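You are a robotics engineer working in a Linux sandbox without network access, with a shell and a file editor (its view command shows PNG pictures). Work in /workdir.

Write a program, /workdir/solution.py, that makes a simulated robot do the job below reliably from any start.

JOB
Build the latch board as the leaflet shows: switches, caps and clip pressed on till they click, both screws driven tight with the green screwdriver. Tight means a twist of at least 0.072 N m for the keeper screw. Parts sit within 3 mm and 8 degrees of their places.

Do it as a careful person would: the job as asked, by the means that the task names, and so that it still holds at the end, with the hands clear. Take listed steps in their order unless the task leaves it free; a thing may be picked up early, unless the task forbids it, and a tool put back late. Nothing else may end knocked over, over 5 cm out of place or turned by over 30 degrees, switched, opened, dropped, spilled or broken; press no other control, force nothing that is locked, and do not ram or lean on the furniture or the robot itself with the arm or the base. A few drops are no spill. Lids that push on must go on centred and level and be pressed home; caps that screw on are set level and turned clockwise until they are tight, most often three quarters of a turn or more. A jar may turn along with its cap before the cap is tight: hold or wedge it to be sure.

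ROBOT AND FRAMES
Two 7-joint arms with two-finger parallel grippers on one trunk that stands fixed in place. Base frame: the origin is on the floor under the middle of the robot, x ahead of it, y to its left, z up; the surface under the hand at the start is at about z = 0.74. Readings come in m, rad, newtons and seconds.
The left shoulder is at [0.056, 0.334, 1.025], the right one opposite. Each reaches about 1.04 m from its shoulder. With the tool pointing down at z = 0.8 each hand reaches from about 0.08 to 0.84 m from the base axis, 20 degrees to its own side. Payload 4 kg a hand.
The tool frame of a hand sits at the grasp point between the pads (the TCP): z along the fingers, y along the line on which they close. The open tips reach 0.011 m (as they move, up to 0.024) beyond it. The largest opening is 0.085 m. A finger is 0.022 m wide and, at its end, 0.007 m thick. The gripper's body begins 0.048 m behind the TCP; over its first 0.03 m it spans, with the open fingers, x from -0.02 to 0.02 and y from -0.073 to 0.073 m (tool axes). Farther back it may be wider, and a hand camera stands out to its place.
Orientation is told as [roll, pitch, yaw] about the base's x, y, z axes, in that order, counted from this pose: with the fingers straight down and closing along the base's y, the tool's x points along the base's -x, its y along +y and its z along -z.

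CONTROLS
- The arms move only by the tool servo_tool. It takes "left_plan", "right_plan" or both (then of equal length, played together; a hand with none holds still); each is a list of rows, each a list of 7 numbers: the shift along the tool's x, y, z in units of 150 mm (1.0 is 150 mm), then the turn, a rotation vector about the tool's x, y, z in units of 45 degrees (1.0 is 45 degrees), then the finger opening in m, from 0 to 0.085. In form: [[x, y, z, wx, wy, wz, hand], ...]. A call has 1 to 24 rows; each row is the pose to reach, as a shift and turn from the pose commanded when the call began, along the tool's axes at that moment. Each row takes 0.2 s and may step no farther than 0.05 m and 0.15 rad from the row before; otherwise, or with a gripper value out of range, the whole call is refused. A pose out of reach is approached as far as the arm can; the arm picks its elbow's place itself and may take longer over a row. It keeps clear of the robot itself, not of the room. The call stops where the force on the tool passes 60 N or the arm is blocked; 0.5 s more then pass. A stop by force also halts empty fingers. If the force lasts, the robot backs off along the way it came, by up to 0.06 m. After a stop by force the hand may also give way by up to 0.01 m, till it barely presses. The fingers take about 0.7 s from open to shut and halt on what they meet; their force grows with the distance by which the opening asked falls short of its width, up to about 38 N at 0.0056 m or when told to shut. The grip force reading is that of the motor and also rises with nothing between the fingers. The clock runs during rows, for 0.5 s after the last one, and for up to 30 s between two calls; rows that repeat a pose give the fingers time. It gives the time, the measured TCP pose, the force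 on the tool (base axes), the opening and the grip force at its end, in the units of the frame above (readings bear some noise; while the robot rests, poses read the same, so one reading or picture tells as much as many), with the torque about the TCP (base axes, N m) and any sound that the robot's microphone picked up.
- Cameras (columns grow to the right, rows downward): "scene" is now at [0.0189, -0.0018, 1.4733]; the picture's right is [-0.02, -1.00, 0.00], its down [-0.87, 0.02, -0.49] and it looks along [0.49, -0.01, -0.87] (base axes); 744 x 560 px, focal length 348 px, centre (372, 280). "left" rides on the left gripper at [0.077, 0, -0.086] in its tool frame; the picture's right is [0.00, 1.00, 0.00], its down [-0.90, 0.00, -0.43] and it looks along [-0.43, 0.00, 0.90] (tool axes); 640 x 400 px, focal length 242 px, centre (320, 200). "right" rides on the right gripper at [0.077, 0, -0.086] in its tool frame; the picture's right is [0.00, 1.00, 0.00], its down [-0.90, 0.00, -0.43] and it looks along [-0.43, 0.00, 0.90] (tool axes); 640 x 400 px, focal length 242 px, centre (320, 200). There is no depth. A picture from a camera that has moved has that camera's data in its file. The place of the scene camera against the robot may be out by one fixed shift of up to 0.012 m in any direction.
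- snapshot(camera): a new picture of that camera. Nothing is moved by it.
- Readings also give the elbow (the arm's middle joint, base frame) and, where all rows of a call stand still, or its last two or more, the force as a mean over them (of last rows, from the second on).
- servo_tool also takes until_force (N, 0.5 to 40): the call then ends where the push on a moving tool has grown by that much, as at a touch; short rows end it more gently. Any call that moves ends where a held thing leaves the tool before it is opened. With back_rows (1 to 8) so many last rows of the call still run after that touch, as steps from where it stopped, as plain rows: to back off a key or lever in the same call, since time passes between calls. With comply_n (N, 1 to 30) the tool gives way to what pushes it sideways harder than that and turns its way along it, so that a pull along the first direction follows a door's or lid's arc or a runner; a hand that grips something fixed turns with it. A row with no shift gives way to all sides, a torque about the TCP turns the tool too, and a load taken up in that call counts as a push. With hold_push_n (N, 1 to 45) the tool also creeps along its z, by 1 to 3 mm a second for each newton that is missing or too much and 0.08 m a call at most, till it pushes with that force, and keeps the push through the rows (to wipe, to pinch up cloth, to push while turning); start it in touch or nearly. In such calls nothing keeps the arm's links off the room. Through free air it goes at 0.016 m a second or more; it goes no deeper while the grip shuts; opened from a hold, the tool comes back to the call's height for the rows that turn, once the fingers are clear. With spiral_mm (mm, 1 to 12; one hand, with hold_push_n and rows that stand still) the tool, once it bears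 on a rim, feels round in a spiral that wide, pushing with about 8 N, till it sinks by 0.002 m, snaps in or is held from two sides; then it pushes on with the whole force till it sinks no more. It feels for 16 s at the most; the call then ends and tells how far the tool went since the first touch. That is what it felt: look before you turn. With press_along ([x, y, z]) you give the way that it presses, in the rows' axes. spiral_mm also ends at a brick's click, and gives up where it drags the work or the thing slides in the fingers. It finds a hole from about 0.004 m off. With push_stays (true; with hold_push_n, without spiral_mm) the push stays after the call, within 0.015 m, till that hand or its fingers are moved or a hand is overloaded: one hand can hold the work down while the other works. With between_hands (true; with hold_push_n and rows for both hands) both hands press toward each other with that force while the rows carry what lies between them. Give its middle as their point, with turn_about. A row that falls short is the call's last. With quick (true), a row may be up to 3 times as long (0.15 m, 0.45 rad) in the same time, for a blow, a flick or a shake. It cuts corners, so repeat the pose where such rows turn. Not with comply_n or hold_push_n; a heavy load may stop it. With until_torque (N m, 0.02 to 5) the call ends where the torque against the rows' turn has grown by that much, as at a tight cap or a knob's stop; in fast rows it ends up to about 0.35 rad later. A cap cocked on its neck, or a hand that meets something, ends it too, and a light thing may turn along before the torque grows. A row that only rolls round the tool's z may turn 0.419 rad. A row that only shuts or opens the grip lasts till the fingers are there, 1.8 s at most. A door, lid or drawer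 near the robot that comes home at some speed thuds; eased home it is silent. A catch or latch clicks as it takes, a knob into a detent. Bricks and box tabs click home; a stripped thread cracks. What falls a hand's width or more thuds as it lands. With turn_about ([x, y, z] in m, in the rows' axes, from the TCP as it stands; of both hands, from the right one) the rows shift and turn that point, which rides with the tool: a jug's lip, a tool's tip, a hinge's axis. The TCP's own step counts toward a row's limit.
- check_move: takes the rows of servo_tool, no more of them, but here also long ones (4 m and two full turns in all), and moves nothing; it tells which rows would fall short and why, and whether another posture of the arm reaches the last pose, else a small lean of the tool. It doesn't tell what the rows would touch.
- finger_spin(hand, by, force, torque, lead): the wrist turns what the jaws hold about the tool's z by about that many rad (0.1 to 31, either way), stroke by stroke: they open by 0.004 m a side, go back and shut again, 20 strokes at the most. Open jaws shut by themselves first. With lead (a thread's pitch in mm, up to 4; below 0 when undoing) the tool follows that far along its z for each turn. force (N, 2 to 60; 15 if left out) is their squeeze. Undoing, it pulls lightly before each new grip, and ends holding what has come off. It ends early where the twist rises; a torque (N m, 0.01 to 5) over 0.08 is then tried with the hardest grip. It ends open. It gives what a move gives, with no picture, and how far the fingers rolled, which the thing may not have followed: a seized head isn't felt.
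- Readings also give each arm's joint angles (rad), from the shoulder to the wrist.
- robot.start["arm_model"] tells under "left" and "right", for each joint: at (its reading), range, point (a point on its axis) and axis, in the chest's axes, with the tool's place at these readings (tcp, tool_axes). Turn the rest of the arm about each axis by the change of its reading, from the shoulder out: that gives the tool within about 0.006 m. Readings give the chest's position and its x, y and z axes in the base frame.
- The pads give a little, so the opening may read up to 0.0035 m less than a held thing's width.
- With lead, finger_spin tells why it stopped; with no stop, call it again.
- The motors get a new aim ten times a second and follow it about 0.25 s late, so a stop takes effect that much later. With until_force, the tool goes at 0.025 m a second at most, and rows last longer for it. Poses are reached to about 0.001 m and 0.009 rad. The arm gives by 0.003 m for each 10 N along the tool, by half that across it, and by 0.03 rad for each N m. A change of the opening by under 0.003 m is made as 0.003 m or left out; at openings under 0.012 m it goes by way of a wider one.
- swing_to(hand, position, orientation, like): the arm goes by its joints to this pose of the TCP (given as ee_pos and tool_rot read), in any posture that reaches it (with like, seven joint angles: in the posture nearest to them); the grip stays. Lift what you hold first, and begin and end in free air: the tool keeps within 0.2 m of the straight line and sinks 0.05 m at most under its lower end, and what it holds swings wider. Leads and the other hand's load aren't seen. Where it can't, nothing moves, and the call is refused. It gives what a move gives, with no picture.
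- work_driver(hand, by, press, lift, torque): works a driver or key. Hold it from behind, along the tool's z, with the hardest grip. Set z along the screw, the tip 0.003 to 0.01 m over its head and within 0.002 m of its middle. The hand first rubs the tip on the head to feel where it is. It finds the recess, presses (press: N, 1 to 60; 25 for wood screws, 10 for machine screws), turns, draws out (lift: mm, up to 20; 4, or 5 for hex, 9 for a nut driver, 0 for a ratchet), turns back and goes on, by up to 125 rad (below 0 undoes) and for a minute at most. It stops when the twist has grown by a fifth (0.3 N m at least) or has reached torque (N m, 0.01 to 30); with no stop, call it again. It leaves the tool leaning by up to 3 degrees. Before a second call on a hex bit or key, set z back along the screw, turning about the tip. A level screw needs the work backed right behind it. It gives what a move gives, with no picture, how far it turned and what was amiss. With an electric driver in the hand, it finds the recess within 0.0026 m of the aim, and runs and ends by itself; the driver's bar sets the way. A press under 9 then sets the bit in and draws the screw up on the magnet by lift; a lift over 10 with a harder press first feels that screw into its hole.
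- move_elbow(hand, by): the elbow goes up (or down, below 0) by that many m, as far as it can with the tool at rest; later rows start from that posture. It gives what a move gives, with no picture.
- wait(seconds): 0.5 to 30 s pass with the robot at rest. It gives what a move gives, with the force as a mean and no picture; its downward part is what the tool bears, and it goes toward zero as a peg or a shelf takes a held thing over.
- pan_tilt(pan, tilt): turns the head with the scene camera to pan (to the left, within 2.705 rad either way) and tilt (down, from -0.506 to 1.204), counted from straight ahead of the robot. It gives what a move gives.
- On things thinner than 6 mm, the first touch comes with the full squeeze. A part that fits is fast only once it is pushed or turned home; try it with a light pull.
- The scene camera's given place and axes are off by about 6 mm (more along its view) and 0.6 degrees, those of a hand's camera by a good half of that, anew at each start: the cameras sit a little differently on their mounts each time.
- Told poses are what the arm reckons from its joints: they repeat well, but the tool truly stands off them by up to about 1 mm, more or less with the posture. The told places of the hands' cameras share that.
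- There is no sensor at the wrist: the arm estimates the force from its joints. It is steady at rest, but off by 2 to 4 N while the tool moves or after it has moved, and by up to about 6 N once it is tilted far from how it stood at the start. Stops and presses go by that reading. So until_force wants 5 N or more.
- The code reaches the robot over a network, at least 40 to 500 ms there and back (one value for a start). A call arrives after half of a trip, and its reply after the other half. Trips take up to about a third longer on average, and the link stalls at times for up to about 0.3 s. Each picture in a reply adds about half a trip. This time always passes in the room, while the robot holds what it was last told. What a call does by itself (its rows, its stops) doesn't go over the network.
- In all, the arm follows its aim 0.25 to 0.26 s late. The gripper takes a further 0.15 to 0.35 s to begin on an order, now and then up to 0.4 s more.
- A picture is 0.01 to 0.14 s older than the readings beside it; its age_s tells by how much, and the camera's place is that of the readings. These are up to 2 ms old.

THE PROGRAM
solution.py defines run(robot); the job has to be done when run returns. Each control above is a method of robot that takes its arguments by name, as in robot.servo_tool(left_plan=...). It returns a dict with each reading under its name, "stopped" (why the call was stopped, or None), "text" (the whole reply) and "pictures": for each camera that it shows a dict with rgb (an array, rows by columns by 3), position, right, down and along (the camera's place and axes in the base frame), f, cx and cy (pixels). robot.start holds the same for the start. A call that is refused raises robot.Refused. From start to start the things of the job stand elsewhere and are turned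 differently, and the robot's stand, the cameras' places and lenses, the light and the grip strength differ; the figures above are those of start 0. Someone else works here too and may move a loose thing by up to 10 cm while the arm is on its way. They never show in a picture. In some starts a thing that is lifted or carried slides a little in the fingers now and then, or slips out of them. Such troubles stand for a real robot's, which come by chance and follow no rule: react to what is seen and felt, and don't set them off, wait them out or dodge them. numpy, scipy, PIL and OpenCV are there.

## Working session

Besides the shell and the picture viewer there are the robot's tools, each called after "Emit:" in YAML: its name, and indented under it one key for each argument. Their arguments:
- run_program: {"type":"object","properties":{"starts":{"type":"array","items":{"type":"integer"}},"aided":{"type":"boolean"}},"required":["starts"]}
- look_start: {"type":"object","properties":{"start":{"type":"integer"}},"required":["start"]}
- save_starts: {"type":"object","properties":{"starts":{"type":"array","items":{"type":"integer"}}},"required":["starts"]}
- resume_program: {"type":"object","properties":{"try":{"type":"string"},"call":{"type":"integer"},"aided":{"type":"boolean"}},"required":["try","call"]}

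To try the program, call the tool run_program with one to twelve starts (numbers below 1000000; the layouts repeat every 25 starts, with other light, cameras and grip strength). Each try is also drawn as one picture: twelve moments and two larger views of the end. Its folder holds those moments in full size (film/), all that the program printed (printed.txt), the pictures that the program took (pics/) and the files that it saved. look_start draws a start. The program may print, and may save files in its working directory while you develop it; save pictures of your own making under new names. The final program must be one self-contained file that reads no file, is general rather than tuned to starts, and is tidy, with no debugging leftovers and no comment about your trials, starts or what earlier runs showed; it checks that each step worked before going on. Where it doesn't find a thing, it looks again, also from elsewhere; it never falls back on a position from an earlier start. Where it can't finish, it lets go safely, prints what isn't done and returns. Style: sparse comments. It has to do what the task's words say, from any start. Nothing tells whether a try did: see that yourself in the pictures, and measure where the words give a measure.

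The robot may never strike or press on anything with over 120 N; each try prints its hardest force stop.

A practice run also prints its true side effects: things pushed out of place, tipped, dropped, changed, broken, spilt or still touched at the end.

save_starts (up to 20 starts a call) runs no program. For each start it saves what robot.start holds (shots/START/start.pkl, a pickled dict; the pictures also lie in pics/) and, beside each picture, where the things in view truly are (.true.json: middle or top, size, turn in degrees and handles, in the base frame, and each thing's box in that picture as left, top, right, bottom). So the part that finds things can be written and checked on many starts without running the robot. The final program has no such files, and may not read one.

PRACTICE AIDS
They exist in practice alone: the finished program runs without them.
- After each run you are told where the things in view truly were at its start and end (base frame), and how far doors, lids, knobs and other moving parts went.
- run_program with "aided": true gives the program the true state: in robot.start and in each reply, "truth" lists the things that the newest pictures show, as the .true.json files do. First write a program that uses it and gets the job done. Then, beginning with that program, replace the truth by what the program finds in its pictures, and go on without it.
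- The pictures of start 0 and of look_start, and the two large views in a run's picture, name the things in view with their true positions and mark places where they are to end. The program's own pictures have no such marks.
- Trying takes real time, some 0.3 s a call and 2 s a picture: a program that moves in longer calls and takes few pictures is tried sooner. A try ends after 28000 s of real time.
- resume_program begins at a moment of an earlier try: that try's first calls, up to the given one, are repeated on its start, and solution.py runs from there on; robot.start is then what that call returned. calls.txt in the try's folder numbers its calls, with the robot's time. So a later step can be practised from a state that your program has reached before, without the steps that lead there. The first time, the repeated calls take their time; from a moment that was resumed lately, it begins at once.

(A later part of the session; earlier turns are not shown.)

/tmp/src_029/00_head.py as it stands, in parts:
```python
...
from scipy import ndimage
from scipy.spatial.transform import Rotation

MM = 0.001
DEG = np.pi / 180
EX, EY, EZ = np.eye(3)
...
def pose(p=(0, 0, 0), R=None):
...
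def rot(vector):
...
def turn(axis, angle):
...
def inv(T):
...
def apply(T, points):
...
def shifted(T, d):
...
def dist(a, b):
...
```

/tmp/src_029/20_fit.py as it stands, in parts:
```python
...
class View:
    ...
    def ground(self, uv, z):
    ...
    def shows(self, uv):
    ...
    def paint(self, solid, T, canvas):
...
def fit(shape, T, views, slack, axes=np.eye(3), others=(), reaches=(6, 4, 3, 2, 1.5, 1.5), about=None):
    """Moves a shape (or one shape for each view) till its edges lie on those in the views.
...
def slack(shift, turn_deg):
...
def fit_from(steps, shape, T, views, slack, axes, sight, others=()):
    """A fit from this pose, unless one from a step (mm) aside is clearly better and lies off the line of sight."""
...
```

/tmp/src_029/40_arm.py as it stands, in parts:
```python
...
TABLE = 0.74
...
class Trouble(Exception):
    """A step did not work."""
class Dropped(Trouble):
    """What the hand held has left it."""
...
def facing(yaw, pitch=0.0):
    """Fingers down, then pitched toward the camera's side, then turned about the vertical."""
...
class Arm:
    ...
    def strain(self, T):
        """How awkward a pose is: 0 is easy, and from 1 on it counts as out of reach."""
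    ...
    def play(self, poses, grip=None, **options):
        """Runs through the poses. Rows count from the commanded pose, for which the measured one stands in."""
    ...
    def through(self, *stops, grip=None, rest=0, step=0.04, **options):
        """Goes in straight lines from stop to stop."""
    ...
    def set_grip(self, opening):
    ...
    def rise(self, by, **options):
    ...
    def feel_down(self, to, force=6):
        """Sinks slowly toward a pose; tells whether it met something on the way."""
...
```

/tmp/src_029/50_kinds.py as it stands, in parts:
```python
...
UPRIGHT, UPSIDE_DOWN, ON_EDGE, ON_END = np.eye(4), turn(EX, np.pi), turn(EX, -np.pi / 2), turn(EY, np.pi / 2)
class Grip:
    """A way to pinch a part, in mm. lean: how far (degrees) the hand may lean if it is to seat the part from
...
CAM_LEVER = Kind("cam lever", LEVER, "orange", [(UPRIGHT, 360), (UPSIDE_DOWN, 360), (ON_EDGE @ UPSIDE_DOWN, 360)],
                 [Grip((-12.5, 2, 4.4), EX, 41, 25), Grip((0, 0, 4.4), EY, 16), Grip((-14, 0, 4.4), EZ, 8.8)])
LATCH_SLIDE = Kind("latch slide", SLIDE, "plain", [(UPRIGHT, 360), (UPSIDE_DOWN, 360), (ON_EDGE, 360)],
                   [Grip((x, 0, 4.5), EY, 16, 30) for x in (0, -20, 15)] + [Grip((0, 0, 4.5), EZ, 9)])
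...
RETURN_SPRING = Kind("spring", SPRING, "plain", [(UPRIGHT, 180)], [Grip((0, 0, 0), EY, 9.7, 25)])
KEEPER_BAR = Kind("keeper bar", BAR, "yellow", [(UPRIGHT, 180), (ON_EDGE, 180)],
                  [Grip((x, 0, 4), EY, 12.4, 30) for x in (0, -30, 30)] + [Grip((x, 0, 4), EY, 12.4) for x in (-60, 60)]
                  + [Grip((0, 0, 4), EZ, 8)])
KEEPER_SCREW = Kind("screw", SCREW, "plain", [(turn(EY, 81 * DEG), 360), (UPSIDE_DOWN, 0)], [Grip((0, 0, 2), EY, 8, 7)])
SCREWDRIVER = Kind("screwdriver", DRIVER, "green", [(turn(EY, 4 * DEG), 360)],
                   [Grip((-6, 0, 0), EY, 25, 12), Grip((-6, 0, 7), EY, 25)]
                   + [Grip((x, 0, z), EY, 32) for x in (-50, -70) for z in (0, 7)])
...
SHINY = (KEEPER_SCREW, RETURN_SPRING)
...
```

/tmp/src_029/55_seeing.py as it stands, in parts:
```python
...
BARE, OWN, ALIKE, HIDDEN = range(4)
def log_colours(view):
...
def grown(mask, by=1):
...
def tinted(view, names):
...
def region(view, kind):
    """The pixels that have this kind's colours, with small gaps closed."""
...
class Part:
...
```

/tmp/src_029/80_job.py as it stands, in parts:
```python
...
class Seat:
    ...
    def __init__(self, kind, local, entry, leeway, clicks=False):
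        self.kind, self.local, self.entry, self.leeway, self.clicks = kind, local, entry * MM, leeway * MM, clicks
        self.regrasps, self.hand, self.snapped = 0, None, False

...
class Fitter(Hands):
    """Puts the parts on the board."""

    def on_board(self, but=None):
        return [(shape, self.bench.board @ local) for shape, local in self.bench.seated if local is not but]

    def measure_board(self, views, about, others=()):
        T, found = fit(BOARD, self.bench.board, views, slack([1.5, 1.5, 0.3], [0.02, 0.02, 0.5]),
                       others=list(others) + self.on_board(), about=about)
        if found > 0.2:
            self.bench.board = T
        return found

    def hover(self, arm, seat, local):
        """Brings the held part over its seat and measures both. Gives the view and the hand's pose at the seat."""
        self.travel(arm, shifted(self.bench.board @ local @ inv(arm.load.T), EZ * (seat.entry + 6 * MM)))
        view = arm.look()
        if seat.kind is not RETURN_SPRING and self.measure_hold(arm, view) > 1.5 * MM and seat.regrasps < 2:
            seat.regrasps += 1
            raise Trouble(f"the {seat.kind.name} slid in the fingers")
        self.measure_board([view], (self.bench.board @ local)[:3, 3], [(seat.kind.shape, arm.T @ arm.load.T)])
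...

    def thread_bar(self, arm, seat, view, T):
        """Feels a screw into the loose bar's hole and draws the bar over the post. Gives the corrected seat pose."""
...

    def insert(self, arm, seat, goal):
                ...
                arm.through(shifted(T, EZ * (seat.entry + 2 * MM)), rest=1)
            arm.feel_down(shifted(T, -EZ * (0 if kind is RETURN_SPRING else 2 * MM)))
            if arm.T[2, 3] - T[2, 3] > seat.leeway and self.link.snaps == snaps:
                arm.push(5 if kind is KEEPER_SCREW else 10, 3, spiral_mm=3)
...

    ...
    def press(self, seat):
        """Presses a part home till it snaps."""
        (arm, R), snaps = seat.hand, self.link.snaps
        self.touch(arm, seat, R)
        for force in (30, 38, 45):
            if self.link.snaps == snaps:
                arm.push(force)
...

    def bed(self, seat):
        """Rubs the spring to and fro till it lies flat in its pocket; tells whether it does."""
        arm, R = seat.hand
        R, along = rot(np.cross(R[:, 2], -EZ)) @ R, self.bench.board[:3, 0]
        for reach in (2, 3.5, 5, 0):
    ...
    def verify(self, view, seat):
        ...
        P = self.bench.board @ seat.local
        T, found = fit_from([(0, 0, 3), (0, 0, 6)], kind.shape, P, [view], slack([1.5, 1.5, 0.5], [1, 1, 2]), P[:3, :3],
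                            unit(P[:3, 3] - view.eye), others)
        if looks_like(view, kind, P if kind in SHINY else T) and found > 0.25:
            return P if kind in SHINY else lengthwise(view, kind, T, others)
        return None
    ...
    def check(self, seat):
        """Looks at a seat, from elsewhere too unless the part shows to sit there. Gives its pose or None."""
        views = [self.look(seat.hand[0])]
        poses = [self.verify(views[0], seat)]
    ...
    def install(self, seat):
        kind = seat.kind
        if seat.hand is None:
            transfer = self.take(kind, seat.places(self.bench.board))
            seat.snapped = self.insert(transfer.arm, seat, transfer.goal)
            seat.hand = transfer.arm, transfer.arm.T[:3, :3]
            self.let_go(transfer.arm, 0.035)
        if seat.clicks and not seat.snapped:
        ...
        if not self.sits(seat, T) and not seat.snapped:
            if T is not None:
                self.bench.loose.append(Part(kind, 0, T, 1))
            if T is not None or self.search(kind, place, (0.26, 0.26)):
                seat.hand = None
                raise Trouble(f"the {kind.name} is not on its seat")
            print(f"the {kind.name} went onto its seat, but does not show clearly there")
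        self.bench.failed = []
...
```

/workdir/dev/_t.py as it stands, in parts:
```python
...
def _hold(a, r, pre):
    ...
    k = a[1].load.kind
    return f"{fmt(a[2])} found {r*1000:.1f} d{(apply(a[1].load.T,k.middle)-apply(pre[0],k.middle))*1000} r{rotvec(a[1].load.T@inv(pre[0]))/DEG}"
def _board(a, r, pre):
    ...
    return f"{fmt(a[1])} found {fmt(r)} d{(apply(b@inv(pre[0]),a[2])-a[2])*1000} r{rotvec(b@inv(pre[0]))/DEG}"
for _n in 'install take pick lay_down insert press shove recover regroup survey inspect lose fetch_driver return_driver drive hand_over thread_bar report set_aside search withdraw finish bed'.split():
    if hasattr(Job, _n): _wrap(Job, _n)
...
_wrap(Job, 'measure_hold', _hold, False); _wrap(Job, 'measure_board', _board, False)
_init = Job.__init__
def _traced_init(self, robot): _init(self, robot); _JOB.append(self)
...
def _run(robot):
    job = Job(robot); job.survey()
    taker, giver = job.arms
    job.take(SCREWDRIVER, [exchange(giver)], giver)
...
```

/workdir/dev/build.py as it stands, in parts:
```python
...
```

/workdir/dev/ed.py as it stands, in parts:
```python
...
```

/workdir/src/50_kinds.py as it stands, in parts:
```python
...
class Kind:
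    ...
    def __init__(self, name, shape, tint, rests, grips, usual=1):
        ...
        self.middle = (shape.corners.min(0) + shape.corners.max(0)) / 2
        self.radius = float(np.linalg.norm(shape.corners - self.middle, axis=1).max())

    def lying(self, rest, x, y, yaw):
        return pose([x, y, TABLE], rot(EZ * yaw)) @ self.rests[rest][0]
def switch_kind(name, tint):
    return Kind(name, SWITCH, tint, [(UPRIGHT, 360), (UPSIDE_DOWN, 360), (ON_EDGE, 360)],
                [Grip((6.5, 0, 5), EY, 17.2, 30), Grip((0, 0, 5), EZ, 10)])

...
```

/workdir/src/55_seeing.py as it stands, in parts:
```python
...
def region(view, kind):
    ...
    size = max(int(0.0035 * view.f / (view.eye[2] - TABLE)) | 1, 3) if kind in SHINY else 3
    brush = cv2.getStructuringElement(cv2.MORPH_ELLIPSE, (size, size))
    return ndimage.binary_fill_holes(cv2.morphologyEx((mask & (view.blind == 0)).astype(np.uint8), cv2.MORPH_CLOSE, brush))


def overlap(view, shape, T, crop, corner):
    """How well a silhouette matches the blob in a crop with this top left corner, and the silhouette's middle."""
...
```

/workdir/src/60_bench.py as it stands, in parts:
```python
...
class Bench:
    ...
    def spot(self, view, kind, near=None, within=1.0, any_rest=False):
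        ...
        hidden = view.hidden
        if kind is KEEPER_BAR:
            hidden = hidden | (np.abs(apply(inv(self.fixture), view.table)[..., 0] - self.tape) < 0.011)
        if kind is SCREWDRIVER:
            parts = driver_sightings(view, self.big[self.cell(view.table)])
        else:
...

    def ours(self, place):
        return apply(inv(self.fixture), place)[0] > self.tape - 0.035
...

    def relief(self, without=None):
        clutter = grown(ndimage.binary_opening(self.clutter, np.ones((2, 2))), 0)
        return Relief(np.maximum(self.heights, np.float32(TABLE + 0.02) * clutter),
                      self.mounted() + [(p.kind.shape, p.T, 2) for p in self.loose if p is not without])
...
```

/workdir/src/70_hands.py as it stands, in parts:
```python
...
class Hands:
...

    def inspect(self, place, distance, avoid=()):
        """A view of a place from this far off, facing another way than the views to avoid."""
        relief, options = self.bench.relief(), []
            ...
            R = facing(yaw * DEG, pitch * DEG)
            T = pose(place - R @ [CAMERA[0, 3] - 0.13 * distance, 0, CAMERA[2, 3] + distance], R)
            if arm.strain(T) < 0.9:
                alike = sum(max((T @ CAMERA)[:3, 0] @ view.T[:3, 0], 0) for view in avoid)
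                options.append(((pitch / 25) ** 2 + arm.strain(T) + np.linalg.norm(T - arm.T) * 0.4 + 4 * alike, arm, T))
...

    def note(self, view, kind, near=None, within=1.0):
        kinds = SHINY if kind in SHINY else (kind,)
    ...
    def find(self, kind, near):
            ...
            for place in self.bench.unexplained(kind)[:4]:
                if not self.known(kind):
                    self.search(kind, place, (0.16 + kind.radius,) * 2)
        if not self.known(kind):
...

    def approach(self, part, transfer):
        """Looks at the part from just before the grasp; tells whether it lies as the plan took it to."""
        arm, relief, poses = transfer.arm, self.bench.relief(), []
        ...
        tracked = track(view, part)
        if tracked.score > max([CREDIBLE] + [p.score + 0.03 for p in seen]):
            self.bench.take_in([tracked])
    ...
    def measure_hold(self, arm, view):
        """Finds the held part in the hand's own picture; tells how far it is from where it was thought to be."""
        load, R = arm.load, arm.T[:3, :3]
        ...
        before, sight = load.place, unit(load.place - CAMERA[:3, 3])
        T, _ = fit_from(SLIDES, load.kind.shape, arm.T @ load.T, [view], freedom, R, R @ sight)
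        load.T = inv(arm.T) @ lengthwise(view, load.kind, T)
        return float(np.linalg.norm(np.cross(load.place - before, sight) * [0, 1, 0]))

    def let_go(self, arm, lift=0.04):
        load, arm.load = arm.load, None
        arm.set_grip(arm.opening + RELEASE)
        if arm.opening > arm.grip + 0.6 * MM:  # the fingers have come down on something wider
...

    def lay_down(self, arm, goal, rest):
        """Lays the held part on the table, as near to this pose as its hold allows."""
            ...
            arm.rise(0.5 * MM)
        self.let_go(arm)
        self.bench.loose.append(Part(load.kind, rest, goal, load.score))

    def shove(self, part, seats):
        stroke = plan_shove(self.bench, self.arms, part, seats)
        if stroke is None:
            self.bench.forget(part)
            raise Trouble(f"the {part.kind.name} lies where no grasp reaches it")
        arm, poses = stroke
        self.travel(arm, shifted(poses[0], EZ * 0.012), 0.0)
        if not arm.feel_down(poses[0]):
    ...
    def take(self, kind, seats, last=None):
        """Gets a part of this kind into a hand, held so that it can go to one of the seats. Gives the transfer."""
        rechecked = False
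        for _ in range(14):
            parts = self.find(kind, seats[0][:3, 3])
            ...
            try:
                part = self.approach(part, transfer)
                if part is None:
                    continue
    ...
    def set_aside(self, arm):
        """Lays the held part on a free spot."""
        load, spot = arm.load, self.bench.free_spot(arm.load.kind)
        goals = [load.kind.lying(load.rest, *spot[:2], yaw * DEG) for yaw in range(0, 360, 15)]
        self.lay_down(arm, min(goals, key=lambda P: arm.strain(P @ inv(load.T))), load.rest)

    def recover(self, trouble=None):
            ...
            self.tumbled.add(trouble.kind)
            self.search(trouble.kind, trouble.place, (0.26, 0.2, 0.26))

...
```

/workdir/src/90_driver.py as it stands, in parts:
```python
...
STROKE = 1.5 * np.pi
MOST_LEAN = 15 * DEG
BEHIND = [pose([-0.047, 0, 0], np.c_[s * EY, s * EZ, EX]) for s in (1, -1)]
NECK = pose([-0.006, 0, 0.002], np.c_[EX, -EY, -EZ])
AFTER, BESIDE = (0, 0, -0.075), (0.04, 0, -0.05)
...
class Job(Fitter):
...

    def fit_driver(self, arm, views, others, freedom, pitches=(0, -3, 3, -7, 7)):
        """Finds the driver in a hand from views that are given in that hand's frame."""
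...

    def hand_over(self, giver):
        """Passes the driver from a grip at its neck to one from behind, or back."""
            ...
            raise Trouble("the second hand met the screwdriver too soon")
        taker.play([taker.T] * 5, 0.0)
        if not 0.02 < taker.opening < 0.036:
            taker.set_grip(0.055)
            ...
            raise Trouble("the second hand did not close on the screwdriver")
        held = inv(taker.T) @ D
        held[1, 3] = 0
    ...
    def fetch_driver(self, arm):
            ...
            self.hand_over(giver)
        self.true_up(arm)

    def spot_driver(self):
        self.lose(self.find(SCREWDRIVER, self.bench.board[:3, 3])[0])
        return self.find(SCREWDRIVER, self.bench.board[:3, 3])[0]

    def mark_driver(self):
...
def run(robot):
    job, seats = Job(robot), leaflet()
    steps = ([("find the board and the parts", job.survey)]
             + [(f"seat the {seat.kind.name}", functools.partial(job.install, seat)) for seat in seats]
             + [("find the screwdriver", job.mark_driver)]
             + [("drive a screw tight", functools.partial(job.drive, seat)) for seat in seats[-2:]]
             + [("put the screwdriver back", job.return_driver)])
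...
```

```bash
cd /workdir && python - <<'E'
import sys; sys.path.insert(0,'dev')
from ed import sub
# switches can be turned over by way of standing on end
sub('K','[(UPRIGHT, 360), (UPSIDE_DOWN, 360), (ON_EDGE, 360)],\n                [Grip((6.5, 0, 5), EY, 17.2, 30), Grip((0, 0, 5), EZ, 10)])',
 '[(UPRIGHT, 360), (UPSIDE_DOWN, 360), (ON_EDGE, 360), (inv(ON_END), 360)],\n                [Grip((6.5, 0, 5), EY, 17.2, 30), Grip((0, 0, 5), EZ, 10)])')

# seeing: strays
sub('S','''def overlap(view, shape''','''def closed(mask, size):
    brush = cv2.getStructuringElement(cv2.MORPH_ELLIPSE, (size, size))
    return ndimage.binary_fill_holes(cv2.morphologyEx(mask.astype(np.uint8), cv2.MORPH_CLOSE, brush))


def odd_pixels(view, floor):
    """The pixels that differ from the plain surface that most of this mask shows."""
    colour, bright = log_colours(view)
    rough = cv2.morphologyEx(bright, cv2.MORPH_GRADIENT, np.ones((3, 3), np.uint8))
    off = np.linalg.norm(colour - np.median(colour[floor], 0), axis=2)
    return (np.hypot(off / 0.1, (bright - np.median(bright[floor])) / 0.55) > 1) | (rough > 0.3)


def overlap(view, shape''')
sub('S','''    brush = cv2.getStructuringElement(cv2.MORPH_ELLIPSE, (size, size))
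    return ndimage.binary_fill_holes(cv2.morphologyEx((mask & (view.blind == 0)).astype(np.uint8), cv2.MORPH_CLOSE, brush))
''','''    return closed(mask & (view.blind == 0), size)
''')

sub('B','''    def ours(self, place):''','''    def strays(self, view, kind, known):
        """Codes a view's pixels: OWN for what may be this kind, HIDDEN where known things or the robot are."""
        things = known + [(p.kind.shape, p.T) for p in self.loose] + [(shape, T) for shape, T, _ in self.mounted()]
        floors = {FIXTURE.solids[0]: self.fixture, BOARD.solids[0]: self.board}
        covered, alike = np.zeros((2, *view.blind.shape), np.uint8)
        for shape, T in things:
            for solid in (s for s in shape.solids if s not in floors):
                view.paint(solid, T, covered)
                if shape is kind.shape or kind.tint in ("plain", "orange", "yellow") and shape in (BOARD, SWITCH):
                    view.paint(solid, T, alike)
        hidden, own = grown(covered | view.blind, 2), region(view, kind)
        if kind is SCREWDRIVER:
            own |= view.dark & grown(own, 60) & ~hidden
        rest = ~hidden
        for solid, T in list(floors.items())[::-1]:
            floor = np.zeros_like(covered)
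            view.paint(solid, T, floor)
            floor = grown(floor) & rest
            if floor.sum() > 200:
                own[floor] = (odd_pixels(view, floor) & (own | (kind.tint == "plain")))[floor]
            rest &= ~floor
        own = grown(closed(own & ~(hidden if kind.tint == "plain" else grown(alike, 2)), 5))
        return np.where(own, OWN, HIDDEN * hidden)

    def hull(self, views, kind, place, within, known):
        """Points throughout the unknown thing near a place that is most like this kind; None if there is none."""
        step, relief = max(within / 60, MM), self.relief(clutter=False)
        grid = np.mgrid[-within:within:step, -within:within:step, 0:0.055:step].transpose(1, 2, 3, 0) + [*place[:2], TABLE]
        free = (grid[..., 2] > relief.fine[relief.index(grid)] + MM) & ~self.big[self.cell(grid)]
        codes = []
        for view in views:
            uv = view.pixels(grid)
            shown, code = view.shows(uv), np.full(free.shape, HIDDEN)
            code[shown] = self.strays(view, kind, known)[tuple(np.rint(uv[shown]).astype(int).T[::-1])]
            codes.append(code)
        solid = free & np.all(np.array(codes) != BARE, 0) & (np.sum(np.array(codes) == OWN, 0) >= 2)
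        labels, count = ndimage.label(ndimage.binary_opening(solid, np.ones((2, 2, 2))), np.ones((3, 3, 3)))
        fits = []
        for points in (grid[labels == label] for label in range(1, count + 1)):
            span = cv2.minEnclosingCircle(points[:, :2].astype(np.float32) / MM)[1] * MM
            share = len(points) * step ** 3 / kind.volume
            if span < 1.4 * kind.radius + 0.004 and share > 0.25 and self.ours(points.mean(0)):
                fits.append((abs(np.log(share / 2)) + 5 * dist(points.mean(0)[:2], place[:2]), points))
        return min(fits, key=lambda f: f[0])[1] if fits else None

    def ours(self, place):''')
sub('B','''    def relief(self, without=None):
        clutter = grown(ndimage.binary_opening(self.clutter, np.ones((2, 2))), 0)
''','''    def relief(self, without=None, clutter=True):
        clutter = ndimage.binary_opening(self.clutter, np.ones((2, 2))) & clutter
''')
sub('K','''        self.radius = float(np.linalg.norm(shape.corners - self.middle, axis=1).max())
''','''        self.radius = float(np.linalg.norm(shape.corners - self.middle, axis=1).max())
        self.volume = sum(ConvexHull(solid.corners).volume for solid in shape.solids)
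''')
sub('/workdir/src/00_head.py','from scipy.spatial.transform','from scipy.spatial import ConvexHull\nfrom scipy.spatial.transform')

s=open('src/65_plan.py').read()
s+='''

def plan_pinch(bench, arms, points):
    """A pinch across a cloud of points with nothing known between the fingers: the arm, its pose and its opening."""
    relief, middle, options = bench.relief(clutter=False), points.mean(0), []
    slides = np.array([0, -6, 6, -10, 10] if np.ptp(points, axis=0).max() < 0.07 else [0, -15, 15, -30, 30, -50, 50]) * MM
    for yaw, pitch, slide in itertools.product(range(0, 360, 15), (0, -20, 20), slides):
        R = facing(yaw * DEG, pitch * DEG)
        local = (points - middle) @ R
        local = local[np.abs(local[:, 0] - slide) < PAD + MM]
        if len(local) < 8:
            continue
        low, high = np.percentile(local[:, 1], [1, 99])
        width, sides = high - low, (local[local[:, 1] < low + 2 * MM], local[local[:, 1] > high - 2 * MM])
        T = pose(middle + R @ [slide, (low + high) / 2, max(s[:, 2].mean() for s in sides) + 5 * MM - tip_depth(width / 2)], R)
        arm = min(arms, key=lambda a: a.strain(T))
        if width > 0.05 or arm.strain(T) > 0.9:
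            continue
        skew = abs(sides[0][:, 0].mean() - sides[1][:, 0].mean()) / (width + 2 * MM)
        cost = 40 * width + 2 * skew + abs(slide / slides[-1]) / 2 + abs(pitch) / 50 + arm.strain(T) / 2
        shut = min(relief.room(T, opening) for opening in np.arange(0, width, 0.006))
        for gap, extra in ((8, 0), (4, 0.3), (1, 0.8)):
            P = shifted(T, EZ * max(CLEAR - min(shut, relief.room(T, width + gap * MM), relief.room(T, width)), 0))
            held = min(np.mean(apply(inv(P), middle + s @ R.T)[:, 2] < tip_depth(width) - MM) for s in sides)
            if held > 0.25:
                options.append((cost + extra - 2 * held + 1.5 * likeness(P, bench.failed), arm, P, width + gap * MM))
    return min(options, key=lambda o: o[0])[1:] if options else None
'''
open('src/65_plan.py','w').write(s)

sub('H','''    def inspect(self, place, distance, avoid=()):
        """A view of a place from this far off, facing another way than the views to avoid."""''',
'''    def inspect(self, place, distance, avoid=(), slant=0.13):
        """A view of a place from this far off, facing another way than the views to avoid."""''')
sub('H','CAMERA[0, 3] - 0.13 * distance','CAMERA[0, 3] - slant * distance')
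sub('H','''                alike = sum(max((T @ CAMERA)[:3, 0] @ view.T[:3, 0], 0) for view in avoid)''',
'''                alike = sum(max((T @ CAMERA)[:3, 0] @ view.T[:3, 0], 0) ** 2 for view in avoid)''')
sub('H','''        if not self.known(kind):
            raise Trouble(f"no {kind.name} was found")''','''        if not self.known(kind) and not self.fish(kind, self.bench.board[:3, 3]) or not self.known(kind):
            raise Trouble(f"no {kind.name} was found")''')
sub('H','''    def approach(self, part, transfer):
        """Looks at the part from just before the grasp; tells whether it lies as the plan took it to."""''',
'''    def approach(self, part, transfer, trust):
        """Looks at the part from just before the grasp; gives it if it lies as the plan took it to.

        trust: how much that reading is favoured over a fresh one.
        """''')
sub('H','[p.score + 0.03 for p in seen]','[p.score - trust for p in seen]')
sub('H','''    def shove(self, part, seats):
        stroke = plan_shove(self.bench, self.arms, part, seats)
        if stroke is None:
            self.bench.forget(part)
            raise Trouble(f"the {part.kind.name} lies where no grasp reaches it")
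        arm, poses = stroke
''','''    def fish(self, kind, place, known=()):
        """Lifts a part that lies anyhow near a place onto a free spot; tells whether it found one there."""
        for within, distance in ((0.13, 0.22), (0.02 + kind.radius, 0.14 + 0.6 * kind.radius)):
            views = []
            for _ in range(4):
                views.append(self.inspect(place, distance, views, 0.5))
            self.measure_board(views, self.bench.board[:3, 3], known)
            points = self.bench.hull(views, kind, place, within, list(known))
            if points is None:
                return False
            place = points.mean(0)
        pinch = plan_pinch(self.bench, self.arms, points)
        if pinch is None:
            raise Trouble(f"the {kind.name} lies where no grasp reaches it")
        arm, T, opening = pinch
        self.bench.failed.append(T)
        self.travel(arm, shifted(T, EZ * 0.03), opening)
        if arm.feel_down(T):
            arm.rise(0.5 * MM)
        arm.play([arm.T] * 4, 0.0)
        if arm.opening < 2.5 * MM:
            arm.set_grip(opening)
            raise Trouble(f"the fingers missed the {kind.name}")
        axis = np.linalg.svd(points[:, :2] - place[:2], full_matrices=False)[2][0]
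        lying = shifted(kind.lying(0, *place[:2], np.arctan2(*axis[::-1])), EZ * (points[:, 2].min() - TABLE - MM))
        arm.load, arm.width = Part(kind, 0, inv(arm.T) @ lying, 0), arm.opening
        arm.through(shifted(arm.T, EZ * 0.02), shifted(arm.T, EZ * 0.05), step=0.005)
        self.set_aside(arm)
        return True

    def shove(self, part, seats):
        """Frees a part that no planned grasp reaches."""
        stroke = plan_shove(self.bench, self.arms, part, seats)
        if stroke is None:
            self.bench.forget(part)
            if not self.fish(part.kind, part.place):
                raise Trouble(f"the {part.kind.name} does not show where it seemed to lie")
            return
        arm, poses = stroke
''')
sub('H','''        rechecked = False
        for _ in range(14):''','''        rechecked, misses = False, 0
        for _ in range(14):''')
sub('H','''                part = self.approach(part, transfer)
                if part is None:''','''                part = self.approach(part, transfer, 0.06 * misses - 0.03)
                misses = misses + 1 if part is None else 0
                if part is None:''')
sub('H','''        """Lays the held part on a free spot."""''','''        """Lays the held part on a free spot, and looks how it has come to lie."""''')
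sub('H','''        self.lay_down(arm, min(goals, key=lambda P: arm.strain(P @ inv(load.T))), load.rest)
''','''        self.lay_down(arm, min(goals, key=lambda P: arm.strain(P @ inv(load.T))), load.rest, 0.02)
        self.tumbled.add(load.kind)
        self.lose(self.bench.loose[-1])
''')
sub('H','''    def let_go(self, arm, lift=0.04):
        load, arm.load = arm.load, None
        arm.set_grip(arm.opening + RELEASE)''','''    def let_go(self, arm, lift=0.04, by=RELEASE):
        arm.load = None
        arm.set_grip(arm.opening + by)''')
sub('H','def lay_down(self, arm, goal, rest):','def lay_down(self, arm, goal, rest, release=RELEASE):')
sub('H','''        self.let_go(arm)
        self.bench.loose''','''        self.let_go(arm, by=release)
        self.bench.loose''')
sub('H','''            self.search(trouble.kind, trouble.place, (0.26, 0.2, 0.26))''','''            if not self.search(trouble.kind, trouble.place, (0.26, 0.2)):
                self.fish(trouble.kind, trouble.place)''')
sub('H','''        """Finds the held part in the hand's own picture; tells how far it is from where it was thought to be."""''',
'''        """Finds the held part in the hand's own picture; tells whether it sits about as it was taken."""''')
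sub('H','''        T, _ = fit_from(SLIDES''','''        T, found = fit_from(SLIDES''')
sub('H','''        return float(np.linalg.norm(np.cross(load.place - before, sight) * [0, 1, 0]))''',
'''        return abs(np.cross(load.place - before, sight)[1]) < 1.5 * MM and found > 0.18 and arm.opening > arm.width - 1.2 * MM''')

# move the board's measurement to Hands
J=open('src/80_job.py').read()
a=J.index('    def on_board(self'); b=J.index('    def hover(self')
J=J[:a]+J[b:]; open('src/80_job.py','w').write(J)
sub('H','''    def note(self, view''','''    def on_board(self, but=None):
        return [(shape, self.bench.board @ local) for shape, local in self.bench.seated if local is not but]

    def measure_board(self, views, about, others=()):
        """Follows the board, which lies loose in its fixture. Gives the share of its edges that were found."""
        board, fits = self.bench.board, []
        for x, y in ((0, 0), (2, 0), (-2, 0), (0, 2), (0, -2)):
            if not fits or fits[0][1] < 0.45:
                T, found = fit(BOARD, board @ at(x, y), views, slack([1.5, 1.5, 0.3], [0.02, 0.02, 0.5]),
                               others=list(others) + self.on_board(), about=about)
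                fits.append((T, found - 0.05 * bool(fits)))
        T, found = max(fits, key=lambda f: f[1])
        if found > 0.3:
            self.bench.board = T
        return found

    def note(self, view''')
sub('J','''        if seat.kind is not RETURN_SPRING and self.measure_hold(arm, view) > 1.5 * MM and seat.regrasps < 2:''',
'''        if seat.kind is not RETURN_SPRING and not self.measure_hold(arm, view) and seat.regrasps < 3:''')
sub('J','''            arm.feel_down(shifted(T, -EZ * (0 if kind is RETURN_SPRING else 2 * MM)))
            if arm.T[2, 3] - T[2, 3] > seat.leeway and self.link.snaps == snaps:''','''            if arm.feel_down(shifted(T, -EZ * (0 if kind is RETURN_SPRING else 2 * MM))) and kind is RETURN_SPRING:
                arm.rise(MM)
            if arm.T[2, 3] - T[2, 3] > seat.leeway and self.link.snaps == snaps and seat.entry:''')
sub('J','''        (arm, R), snaps = seat.hand, self.link.snaps
        self.touch(arm, seat, R)
        for force in (30, 38, 45):
            if self.link.snaps == snaps:''','''        arm, snaps = seat.arm, self.link.snaps
        there = self.touch(arm, seat, seat.hand[:3, :3]) > -2 * MM
        for force in (30, 38, 45):
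            if there and self.link.snaps == snaps:''')
sub('J','''        arm, R = seat.hand
''','''        arm, R = seat.arm, seat.hand[:3, :3]
''')
sub('J','self.regrasps, self.hand, self.snapped = 0, None, False','self.regrasps, self.arm, self.hand, self.snapped = 0, None, None, False')
sub('J','seat.hand[0]','seat.arm',0)
sub('J','''            seat.hand = transfer.arm, transfer.arm.T[:3, :3]
''','''            seat.arm, seat.hand = transfer.arm, transfer.arm.T
''')
sub('J','''        if seat.hand is None:
            transfer''','''        if seat.hand is None:
            if kind is KEEPER_SCREW:
                self.align_bar(self.seats[-3])
            transfer''')
sub('J','''    """Puts the parts on the board."""
''','''    """Puts the parts on the board."""

    def __init__(self, robot):
        super().__init__(robot)
        self.seats = leaflet()
''')
sub('J','''    def thread_bar(self''','''    def find_bar(self, view, others=()):
        """Where the loose bar lies on the board, beginning from the line that its colour draws."""
        P = self.bench.board @ BAR_SEAT
        pixels = np.argwhere(tinted(view, "yellow") & (view.blind == 0))[:, ::-1]
        x, y, _ = apply(inv(P), view.ground(pixels, P[2, 3] + 0.007)).T
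        near = (np.abs(x) < 0.08) & (np.abs(y) < 0.04)
        if near.sum() > 200 and np.ptp(x[near]) > 0.06:
            slope, offset = np.polyfit(x[near], y[near], 1)
            P = P @ pose(EY * offset, rot(EZ * slope))
        T, found = fit(BAR, P, [view], slack([0.1, 2, 0.5], [1, 0.3, 1.5]), P[:3, :3], others)
        return lengthwise(view, KEEPER_BAR, T, others), found

    def align_bar(self, seat):
        """Swings the bar back over its posts if it has shifted."""
        arm, views, holes = seat.arm, [], np.outer([-1, 1], EX * 0.094)
        for _ in range(4):
            P = self.bench.board @ BAR_SEAT
            views.append(self.inspect(P[:3, 3], 0.19, views[-1:]))
            self.measure_board(views[-1:], P[:3, 3])
            P, (T, found) = self.bench.board @ BAR_SEAT, self.find_bar(views[-1])
            if found > 0.35 and np.linalg.norm((apply(T, holes) - apply(P, holes))[:, :2], axis=1).max() < 3 * MM:
                return
            if found > 0.35:
                goal = pose([*P[:2, 3], 0]) @ pose(-apply(seat.hand, EZ * 0.02) * [1, 1, 0]) @ seat.hand
                self.travel(arm, shifted(T @ inv(P) @ goal, EZ * 0.025), 0.024)
                arm.feel_down(T @ inv(P) @ goal)
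                arm.play([arm.T] * 4, 0.0)
                arm.through(shifted(arm.T, EZ * 2 * MM), shifted(goal, EZ * 2 * MM), goal, step=2 * MM, rest=1, until_force=10)
                self.let_go(arm)
        raise Trouble("the keeper bar would not line up with its posts")

    def thread_bar(self''')
sub('J','''        T, found = fit_from([(0, 0, 3), (0, 0, 6)]''','''        if kind is KEEPER_BAR:
            T, found = self.find_bar(view, others)
            return T if found > 0.35 and looks_like(view, kind, T) else None
        T, found = fit_from([(0, 0, 3), (0, 0, 6)]''')
sub('J','return P if kind in SHINY else lengthwise(view, kind, T, others)','return P if kind in SHINY else T')
sub('J','''            if T is not None:
                self.bench.loose.append(Part(kind, 0, T, 1))
            if T is not None or self.search(kind, place, (0.26, 0.26)):
                seat.hand = None
                raise Trouble(f"the {kind.name} is not on its seat")
''','''            hand, seat.hand = seat.hand, None
            self.tumbled.add(kind)
            if T is not None:
                self.bench.loose.append(Part(kind, 0, T, 1))
            if T is not None or self.search(kind, place, (0.26,)) or self.fish(kind, place, [(kind.shape, self.bench.board @ seat.local)]):
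                raise Trouble(f"the {kind.name} was not on its seat")
            seat.hand = hand
''')

# driver
sub('D','pitches=(0, -3, 3, -7, 7)','pitches=(0, -3, 3, -7, 7, -12, 12, -18, 18)')
sub('D','''        taker.play([taker.T] * 5, 0.0)
        if not 0.02 < taker.opening < 0.036:''','''        roll = self.seize(taker, 1 if back else 8)
        if not 0.02 < taker.opening < 0.04:''')
sub('D','held = inv(taker.T) @ D','held = inv(taker.T @ roll) @ D')
sub('D','''    def hand_over(self, giver):''','''    def seize(self, arm, tries):
        """Shuts the hand on the handle, rolled on till the pads lie on its flats. Gives the turn that undoes that."""
        start, step, widths = arm.T, -np.copysign(np.pi / 8, arm.twist), []
        while True:
            k = len(widths) if len(widths) < tries else int(np.argmin(widths))
            arm.through(start @ turn(EZ, k * step), rest=1)
            arm.play([start @ turn(EZ, k * step)] * 5, 0.0)
            if arm.opening < FLATS or k < len(widths) or tries == 1:
                return turn(EZ, -k * step)
            widths.append(arm.opening)
            arm.set_grip(0.05)

    def hand_over(self, giver):''')
sub('D','MOST_LEAN = 15 * DEG\n','MOST_LEAN = 15 * DEG\nFLATS = 30.4 * MM\n')
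sub('D','''        self.true_up(arm)

    def spot''','''        self.true_up(arm)
        if np.hypot(*apply(arm.load.T, TIP)[:2]) > 0.01:
            self.hand_over(arm)
            raise Trouble("the screwdriver sat askew in the hand")

    def spot''')
sub('D','''    job, seats = Job(robot), leaflet()
''','''    job = Job(robot)
''')
sub('D','for seat in seats]','for seat in job.seats]'); sub('D','for seat in seats[-2:]]','for seat in job.seats[-2:]]')
sub('H','tries=8','tries=12')
E
grep -n "goal = pose" -B3 -A3 src/80_job.py
```

```text
67-            if found > 0.35 and np.linalg.norm((apply(T, holes) - apply(P, holes))[:, :2], axis=1).max() < 3 * MM:
68-                return
69-            if found > 0.35:
70:                goal = pose([*P[:2, 3], 0]) @ pose(-apply(seat.hand, EZ * 0.02) * [1, 1, 0]) @ seat.hand
71-                self.travel(arm, shifted(T @ inv(P) @ goal, EZ * 0.025), 0.024)
72-                arm.feel_down(T @ inv(P) @ goal)
73-                arm.play([arm.T] * 4, 0.0)
```

```bash
cd /workdir && python - <<'E'
import sys; sys.path.insert(0,'dev')
from ed import sub
sub('J','goal = pose([*P[:2, 3], 0]) @ pose(-apply(seat.hand, EZ * 0.02) * [1, 1, 0]) @ seat.hand','goal = self.bench.board @ seat.hand')
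sub('J','seat.arm, seat.hand = transfer.arm, transfer.arm.T\n','seat.arm, seat.hand = transfer.arm, inv(self.bench.board) @ transfer.arm.T\n')
sub('J','self.touch(arm, seat, seat.hand[:3, :3])','self.touch(arm, seat, (self.bench.board @ seat.hand)[:3, :3])')
sub('J','arm, R = seat.arm, seat.hand[:3, :3]','arm, R = seat.arm, (self.bench.board @ seat.hand)[:3, :3]')
sub('H','''        if not self.known(kind) and not self.fish(kind, self.bench.board[:3, 3]) or not self.known(kind):
''','''        if not self.known(kind):
            self.fish(kind, self.bench.board[:3, 3])
        if not self.known(kind):
''')
T='/workdir/dev/trace.py'
sub(T,"withdraw finish bed'","withdraw finish bed fish align_bar seize'")
sub(T,"found {r*1000:.1f} d","ok {r} d")
sub(T,"_init = Job.__init__","""_wrap(Job, 'find_bar', lambda a, r, pre: [0] if pre is None else f"{fmt(a[1])} {fmt(inv(a[0].bench.board @ BAR_SEAT) @ r[0])} {r[1]:.2f}", False)
_wrap(globals(), 'plan_pinch', before=False)
_HULLS = []
def _hull(a, r, pre):
    if pre is None: return [0]
    b = a[0]
    _HULLS.append(dict(views=[v.n for v in a[1]], kind=a[2].name, place=a[3], within=a[4], known=[T for _, T in a[5]], board=b.board, fixture=b.fixture, tape=b.tape, big=b.big, heights=b.heights, seated=len(b.seated), loose=[(p.kind.name, p.rest, p.T) for p in b.loose]))
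    pickle.dump(_HULLS, open('hulls.pkl', 'wb'))
    return 'NONE' if r is None else f"{len(r)} mid {r.mean(0)*1000} size {np.ptp(r,axis=0)*1000} low {r[:,2].min()*1000:.1f}"
_wrap(Bench, 'hull', _hull, False)
_init = Job.__init__""")
E
cat > dev/r3.py <<'E'


_hover = Fitter.hover
def _dropping_hover(self, arm, seat, local):
    if not hasattr(seat, 'dropped'):
        seat.dropped = True
        p = apply(self.bench.board, np.array([_RNG.uniform(-125, 125), _RNG.uniform(-65, 55), 0]) * MM)
        if seat.kind.radius > 0.05: p = apply(self.bench.board, np.array([_RNG.uniform(-60, 60), _RNG.uniform(-75, 25), 0]) * MM)
        for yaw in (_RNG.uniform(-50, 50), 0):
            P = self.bench.board @ local
            T = pose(np.r_[p[:2], 0.795 + 0.012 * (seat.kind is KEEPER_SCREW)], rot(EZ * yaw * DEG) @ P[:3, :3]) @ inv(arm.load.T)
            if arm.strain(T) < 0.95: break
        if arm.strain(T) < 0.95:
            self.travel(arm, T)
            load, arm.load = arm.load, None
            arm.set_grip(arm.opening + 0.008); arm.play([arm.T] * 3); arm.look()
            n = _NAMES.get(load.kind.name, load.kind.name); q = apply(arm.T @ load.T, load.kind.middle)
            log('DROPPED', load.kind.name, apply(inv(self.bench.board), q) * 1000, [(apply(inv(self.bench.board), t['centre']) * 1000, t.get('tilt')) for t in self.link.readings['truth'] if n in t['name'] and 'centre' in t and dist(t['centre'], q) < 0.15])
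            raise Dropped(load.kind, q)
    return _hover(self, arm, seat, local)
Fitter.hover = _dropping_hover
def _run(robot):
    global _RNG
    _RNG = np.random.default_rng(int(abs(robot.start['left_ee_pos'][0]) * 1e5) + 1)
    job = Job(robot); job.survey()
    for seat in job.seats:
        try: job.insist(job.install, seat, tries=6)
        except Trouble:
            log('GAVE UP', seat.kind.name); print('gave up', seat.kind.name)
            if seat.kind in (CAM_LEVER, LATCH_SLIDE, KEEPER_BAR): break
    job.finish()
E
cat dev/trace.py dev/r3.py > dev/_t.py; python dev/build.py _t.py
```

```text
(no output)
```

Emit:
run_program:
  starts: [75,77,80]
  aided: true

```text
start 75: the program ran to its end; ended at 2477 s after 1084 calls; force stops 0; side effects: lb lever0 is still touched; picture: runs/032_start75/film.png
truly, at the start (base frame, m): cam lever middle [0.417, 0.224, 0.744], turned -12.0 degrees; cam lever middle [0.852, 0.365, 0.744], turned 9.0 degrees; latch slide middle [0.542, 0.4, 0.744], turned -166.0 degrees; return spring middle [0.716, -0.169, 0.745], turned 4.0 degrees; keeper bar middle [0.787, -0.095, 0.744], turned 89.0 degrees; black microswitch middle [0.759, 0.267, 0.745], turned -128.0 degrees; red microswitch middle [0.682, 0.264, 0.745], turned 154.0 degrees; grey microswitch middle [0.617, 0.299, 0.745], turned -178.0 degrees; push cap middle [0.745, -0.017, 0.745], turned 166.0 degrees; push cap middle [0.608, 0.245, 0.745], turned 118.0 degrees; push cap middle [0.541, 0.039, 0.745], turned 137.0 degrees; push cap middle [0.508, 0.3, 0.745], turned 147.0 degrees; wire clip middle [0.753, -0.236, 0.747], turned 153.0 degrees; keeper screw middle [0.472, 0.086, 0.743], turned 158.0 degrees; keeper screw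 middle [0.528, 0.093, 0.743], turned 16.0 degrees; screw rest middle [0.605, -0.145, 0.749], turned -90.0 degrees
truly, at the end (base frame, m): cam lever middle [0.332, 0.451, 0.933], turned -120.0 degrees; cam lever middle [0.646, 0.119, 0.754], turned -90.0 degrees; latch slide middle [0.542, 0.4, 0.744], turned -166.0 degrees; keeper bar middle [0.787, -0.095, 0.744], turned 89.0 degrees; black microswitch middle [0.671, 0.125, 0.755], turned -90.0 degrees; red microswitch middle [0.671, 0.067, 0.755], turned -90.0 degrees; grey microswitch middle [0.686, 0.051, 0.761], turned -91.0 degrees; push cap middle [0.541, 0.039, 0.745], turned 137.0 degrees; push cap middle [0.508, 0.3, 0.745], turned 147.0 degrees; wire clip middle [0.753, -0.236, 0.747], turned 153.0 degrees; two keycap middle [0.545, 0.484, 0.746], turned -87.0 degrees; start keycap middle [0.545, 0.542, 0.746], turned -94.0 degrees; seven keycap middle [0.545, 0.6, 0.746], turned -101.0 degrees; zero keycap middle [0.603, 0.484, 0.746], turned -89.0 degrees; nine keycap middle [0.603, 0.542, 0.746], turned -96.0 degrees; four keycap middle [0.603, 0.6, 0.746], turned -80.0 degrees
trouble: the black switch slipped out
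trouble: the grey switch slipped out
trouble: no grey switch was found
trouble: no grey switch was found
trouble: no grey switch was found
trouble: no grey switch was found
trouble: no grey switch was found
gave up grey switch
trouble: the cam lever slipped out
trouble: the left hand did not arrive: out of reach
trouble: the left hand did not arrive: out of reach
trouble: the left hand did not arrive: out of reach
trouble: the left hand did not arrive: out of reach
trouble: the left hand did not arrive: out of reach
trouble: the left hand did not arrive: out of reach
gave up cam lever
trouble: the left hand did not arrive: out of reach
trouble: the left hand did not arrive: out of reach
trouble: the left hand did not arrive: out of reach

start 77: the program ran to its end; ended at 2081 s after 939 calls; force stops 0; side effects: none; picture: runs/032_start77/film.png
truly, at the start (base frame, m): cam lever middle [0.563, 0.436, 0.744], turned -179.0 degrees; cam lever middle [0.742, 0.352, 0.744], turned -29.0 degrees; latch slide middle [0.487, 0.221, 0.744], turned -124.0 degrees; return spring middle [0.672, -0.157, 0.745], turned -38.0 degrees; keeper bar middle [0.751, -0.156, 0.744], turned 77.0 degrees; black microswitch middle [0.729, 0.206, 0.745], turned 176.0 degrees; red microswitch middle [0.764, 0.154, 0.745], turned 73.0 degrees; grey microswitch middle [0.66, 0.24, 0.745], turned -147.0 degrees; push cap middle [0.544, 0.019, 0.745], turned -77.0 degrees; push cap middle [0.758, 0.099, 0.745], turned -4.0 degrees; push cap middle [0.654, 0.308, 0.745], turned -74.0 degrees; wire clip middle [0.538, -0.103, 0.747], turned 63.0 degrees; keeper screw middle [0.616, -0.296, 0.744], turned 28.0 degrees; green screwdriver middle [0.453, -0.054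, 0.755], turned 96.0 degrees; screw rest middle [0.605, -0.145, 0.749], turned -90.0 degrees; latch board middle [0.645, 0.07, 0.756], turned -90.0 degrees
truly, at the end (base frame, m): cam lever middle [0.647, 0.058, 0.754], turned -90.0 degrees; cam lever middle [0.648, 0.118, 0.754], turned -90.0 degrees; latch slide middle [0.635, 0.029, 0.762], turned -146.0 degrees; return spring middle [0.672, -0.157, 0.745], turned -38.0 degrees; keeper bar middle [0.751, -0.156, 0.744], turned 77.0 degrees; black microswitch middle [0.672, 0.124, 0.755], turned -90.0 degrees; red microswitch middle [0.672, 0.066, 0.755], turned -90.0 degrees; grey microswitch middle [0.672, 0.008, 0.755], turned -90.0 degrees; push cap middle [0.544, 0.019, 0.745], turned -77.0 degrees; push cap middle [0.791, 0.058, 0.745], turned -4.0 degrees; push cap middle [0.741, 0.03, 0.745], turned 64.0 degrees; wire clip middle [0.538, -0.103, 0.747], turned 63.0 degrees; keeper screw middle [0.616, -0.296, 0.744], turned 28.0 degrees; keeper screw middle [0.785, 0.024, 0.743], turned -53.0 degrees; two keycap middle [0.545, 0.484, 0.746], turned -87.0 degrees; start keycap middle [0.545, 0.542, 0.746], turned -94.0 degrees
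trouble: the black switch slipped out
trouble: the red switch slipped out
trouble: the red switch slipped out
trouble: the grey switch slipped out
trouble: the cam lever slipped out
trouble: the cam lever slipped out
trouble: the latch slide slipped out
trouble: the fingers missed the latch slide
trouble: the fingers missed the latch slide
trouble: the fingers missed the latch slide
trouble: the fingers missed the latch slide
trouble: the fingers missed the latch slide
gave up latch slide

start 80: the program ran to its end; ended at 1145 s after 500 calls; force stops 0; side effects: none; picture: runs/032_start80/film.png
truly, at the start (base frame, m): cam lever middle [0.394, 0.127, 0.744], turned -110.0 degrees; cam lever middle [0.846, 0.278, 0.744], turned 167.0 degrees; latch slide middle [0.381, 0.297, 0.744], turned -144.0 degrees; return spring middle [0.661, -0.295, 0.745], turned 18.0 degrees; keeper bar middle [0.767, -0.027, 0.744], turned 84.0 degrees; black microswitch middle [0.605, 0.269, 0.745], turned -91.0 degrees; red microswitch middle [0.49, 0.307, 0.745], turned 161.0 degrees; grey microswitch middle [0.535, 0.144, 0.745], turned -82.0 degrees; push cap middle [0.497, 0.253, 0.745], turned 87.0 degrees; push cap middle [0.561, 0.069, 0.745], turned -166.0 degrees; push cap middle [0.696, -0.156, 0.745], turned -33.0 degrees; push cap middle [0.547, -0.053, 0.745], turned 154.0 degrees; wire clip middle [0.513, 0.03, 0.747], turned -46.0 degrees; keeper screw middle [0.754, -0.165, 0.743], turned -101.0 degrees; keeper screw middle [0.722, -0.082, 0.743], turned 44.0 degrees; green screwdriver middle [0.463, -0.209, 0.755], turned 54.0 degrees
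truly, at the end (base frame, m): cam lever middle [0.654, 0.086, 0.754], turned -89.0 degrees; cam lever middle [0.563, 0.097, 0.744], turned 125.0 degrees; latch slide middle [0.381, 0.297, 0.744], turned -144.0 degrees; return spring middle [0.661, -0.295, 0.745], turned 18.0 degrees; keeper bar middle [0.767, -0.027, 0.744], turned 84.0 degrees; black microswitch middle [0.672, 0.075, 0.755], turned -90.0 degrees; red microswitch middle [0.672, 0.017, 0.755], turned -90.0 degrees; grey microswitch middle [0.672, -0.041, 0.755], turned -90.0 degrees; push cap middle [0.555, 0.084, 0.745], turned -171.0 degrees; push cap middle [0.547, -0.053, 0.745], turned 154.0 degrees; wire clip middle [0.513, 0.03, 0.747], turned -46.0 degrees; two keycap middle [0.545, 0.434, 0.746], turned -87.0 degrees; start keycap middle [0.545, 0.492, 0.746], turned -94.0 degrees; seven keycap middle [0.545, 0.55, 0.746], turned -101.0 degrees; green screwdriver middle [0.463, -0.209, 0.755], turned 54.0 degrees; zero keycap middle [0.603, 0.434, 0.746], turned -89.0 degrees
trouble: the black switch slipped out
trouble: the red switch slipped out
trouble: the red switch slipped out
trouble: the grey switch slipped out
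trouble: the cam lever slipped out
trouble: the fingers missed the cam lever
trouble: the cam lever would not go onto its seat
trouble: the cam lever slid in the fingers
trouble: the cam lever would not go onto its seat
trouble: the cam lever slipped out
gave up cam lever
```

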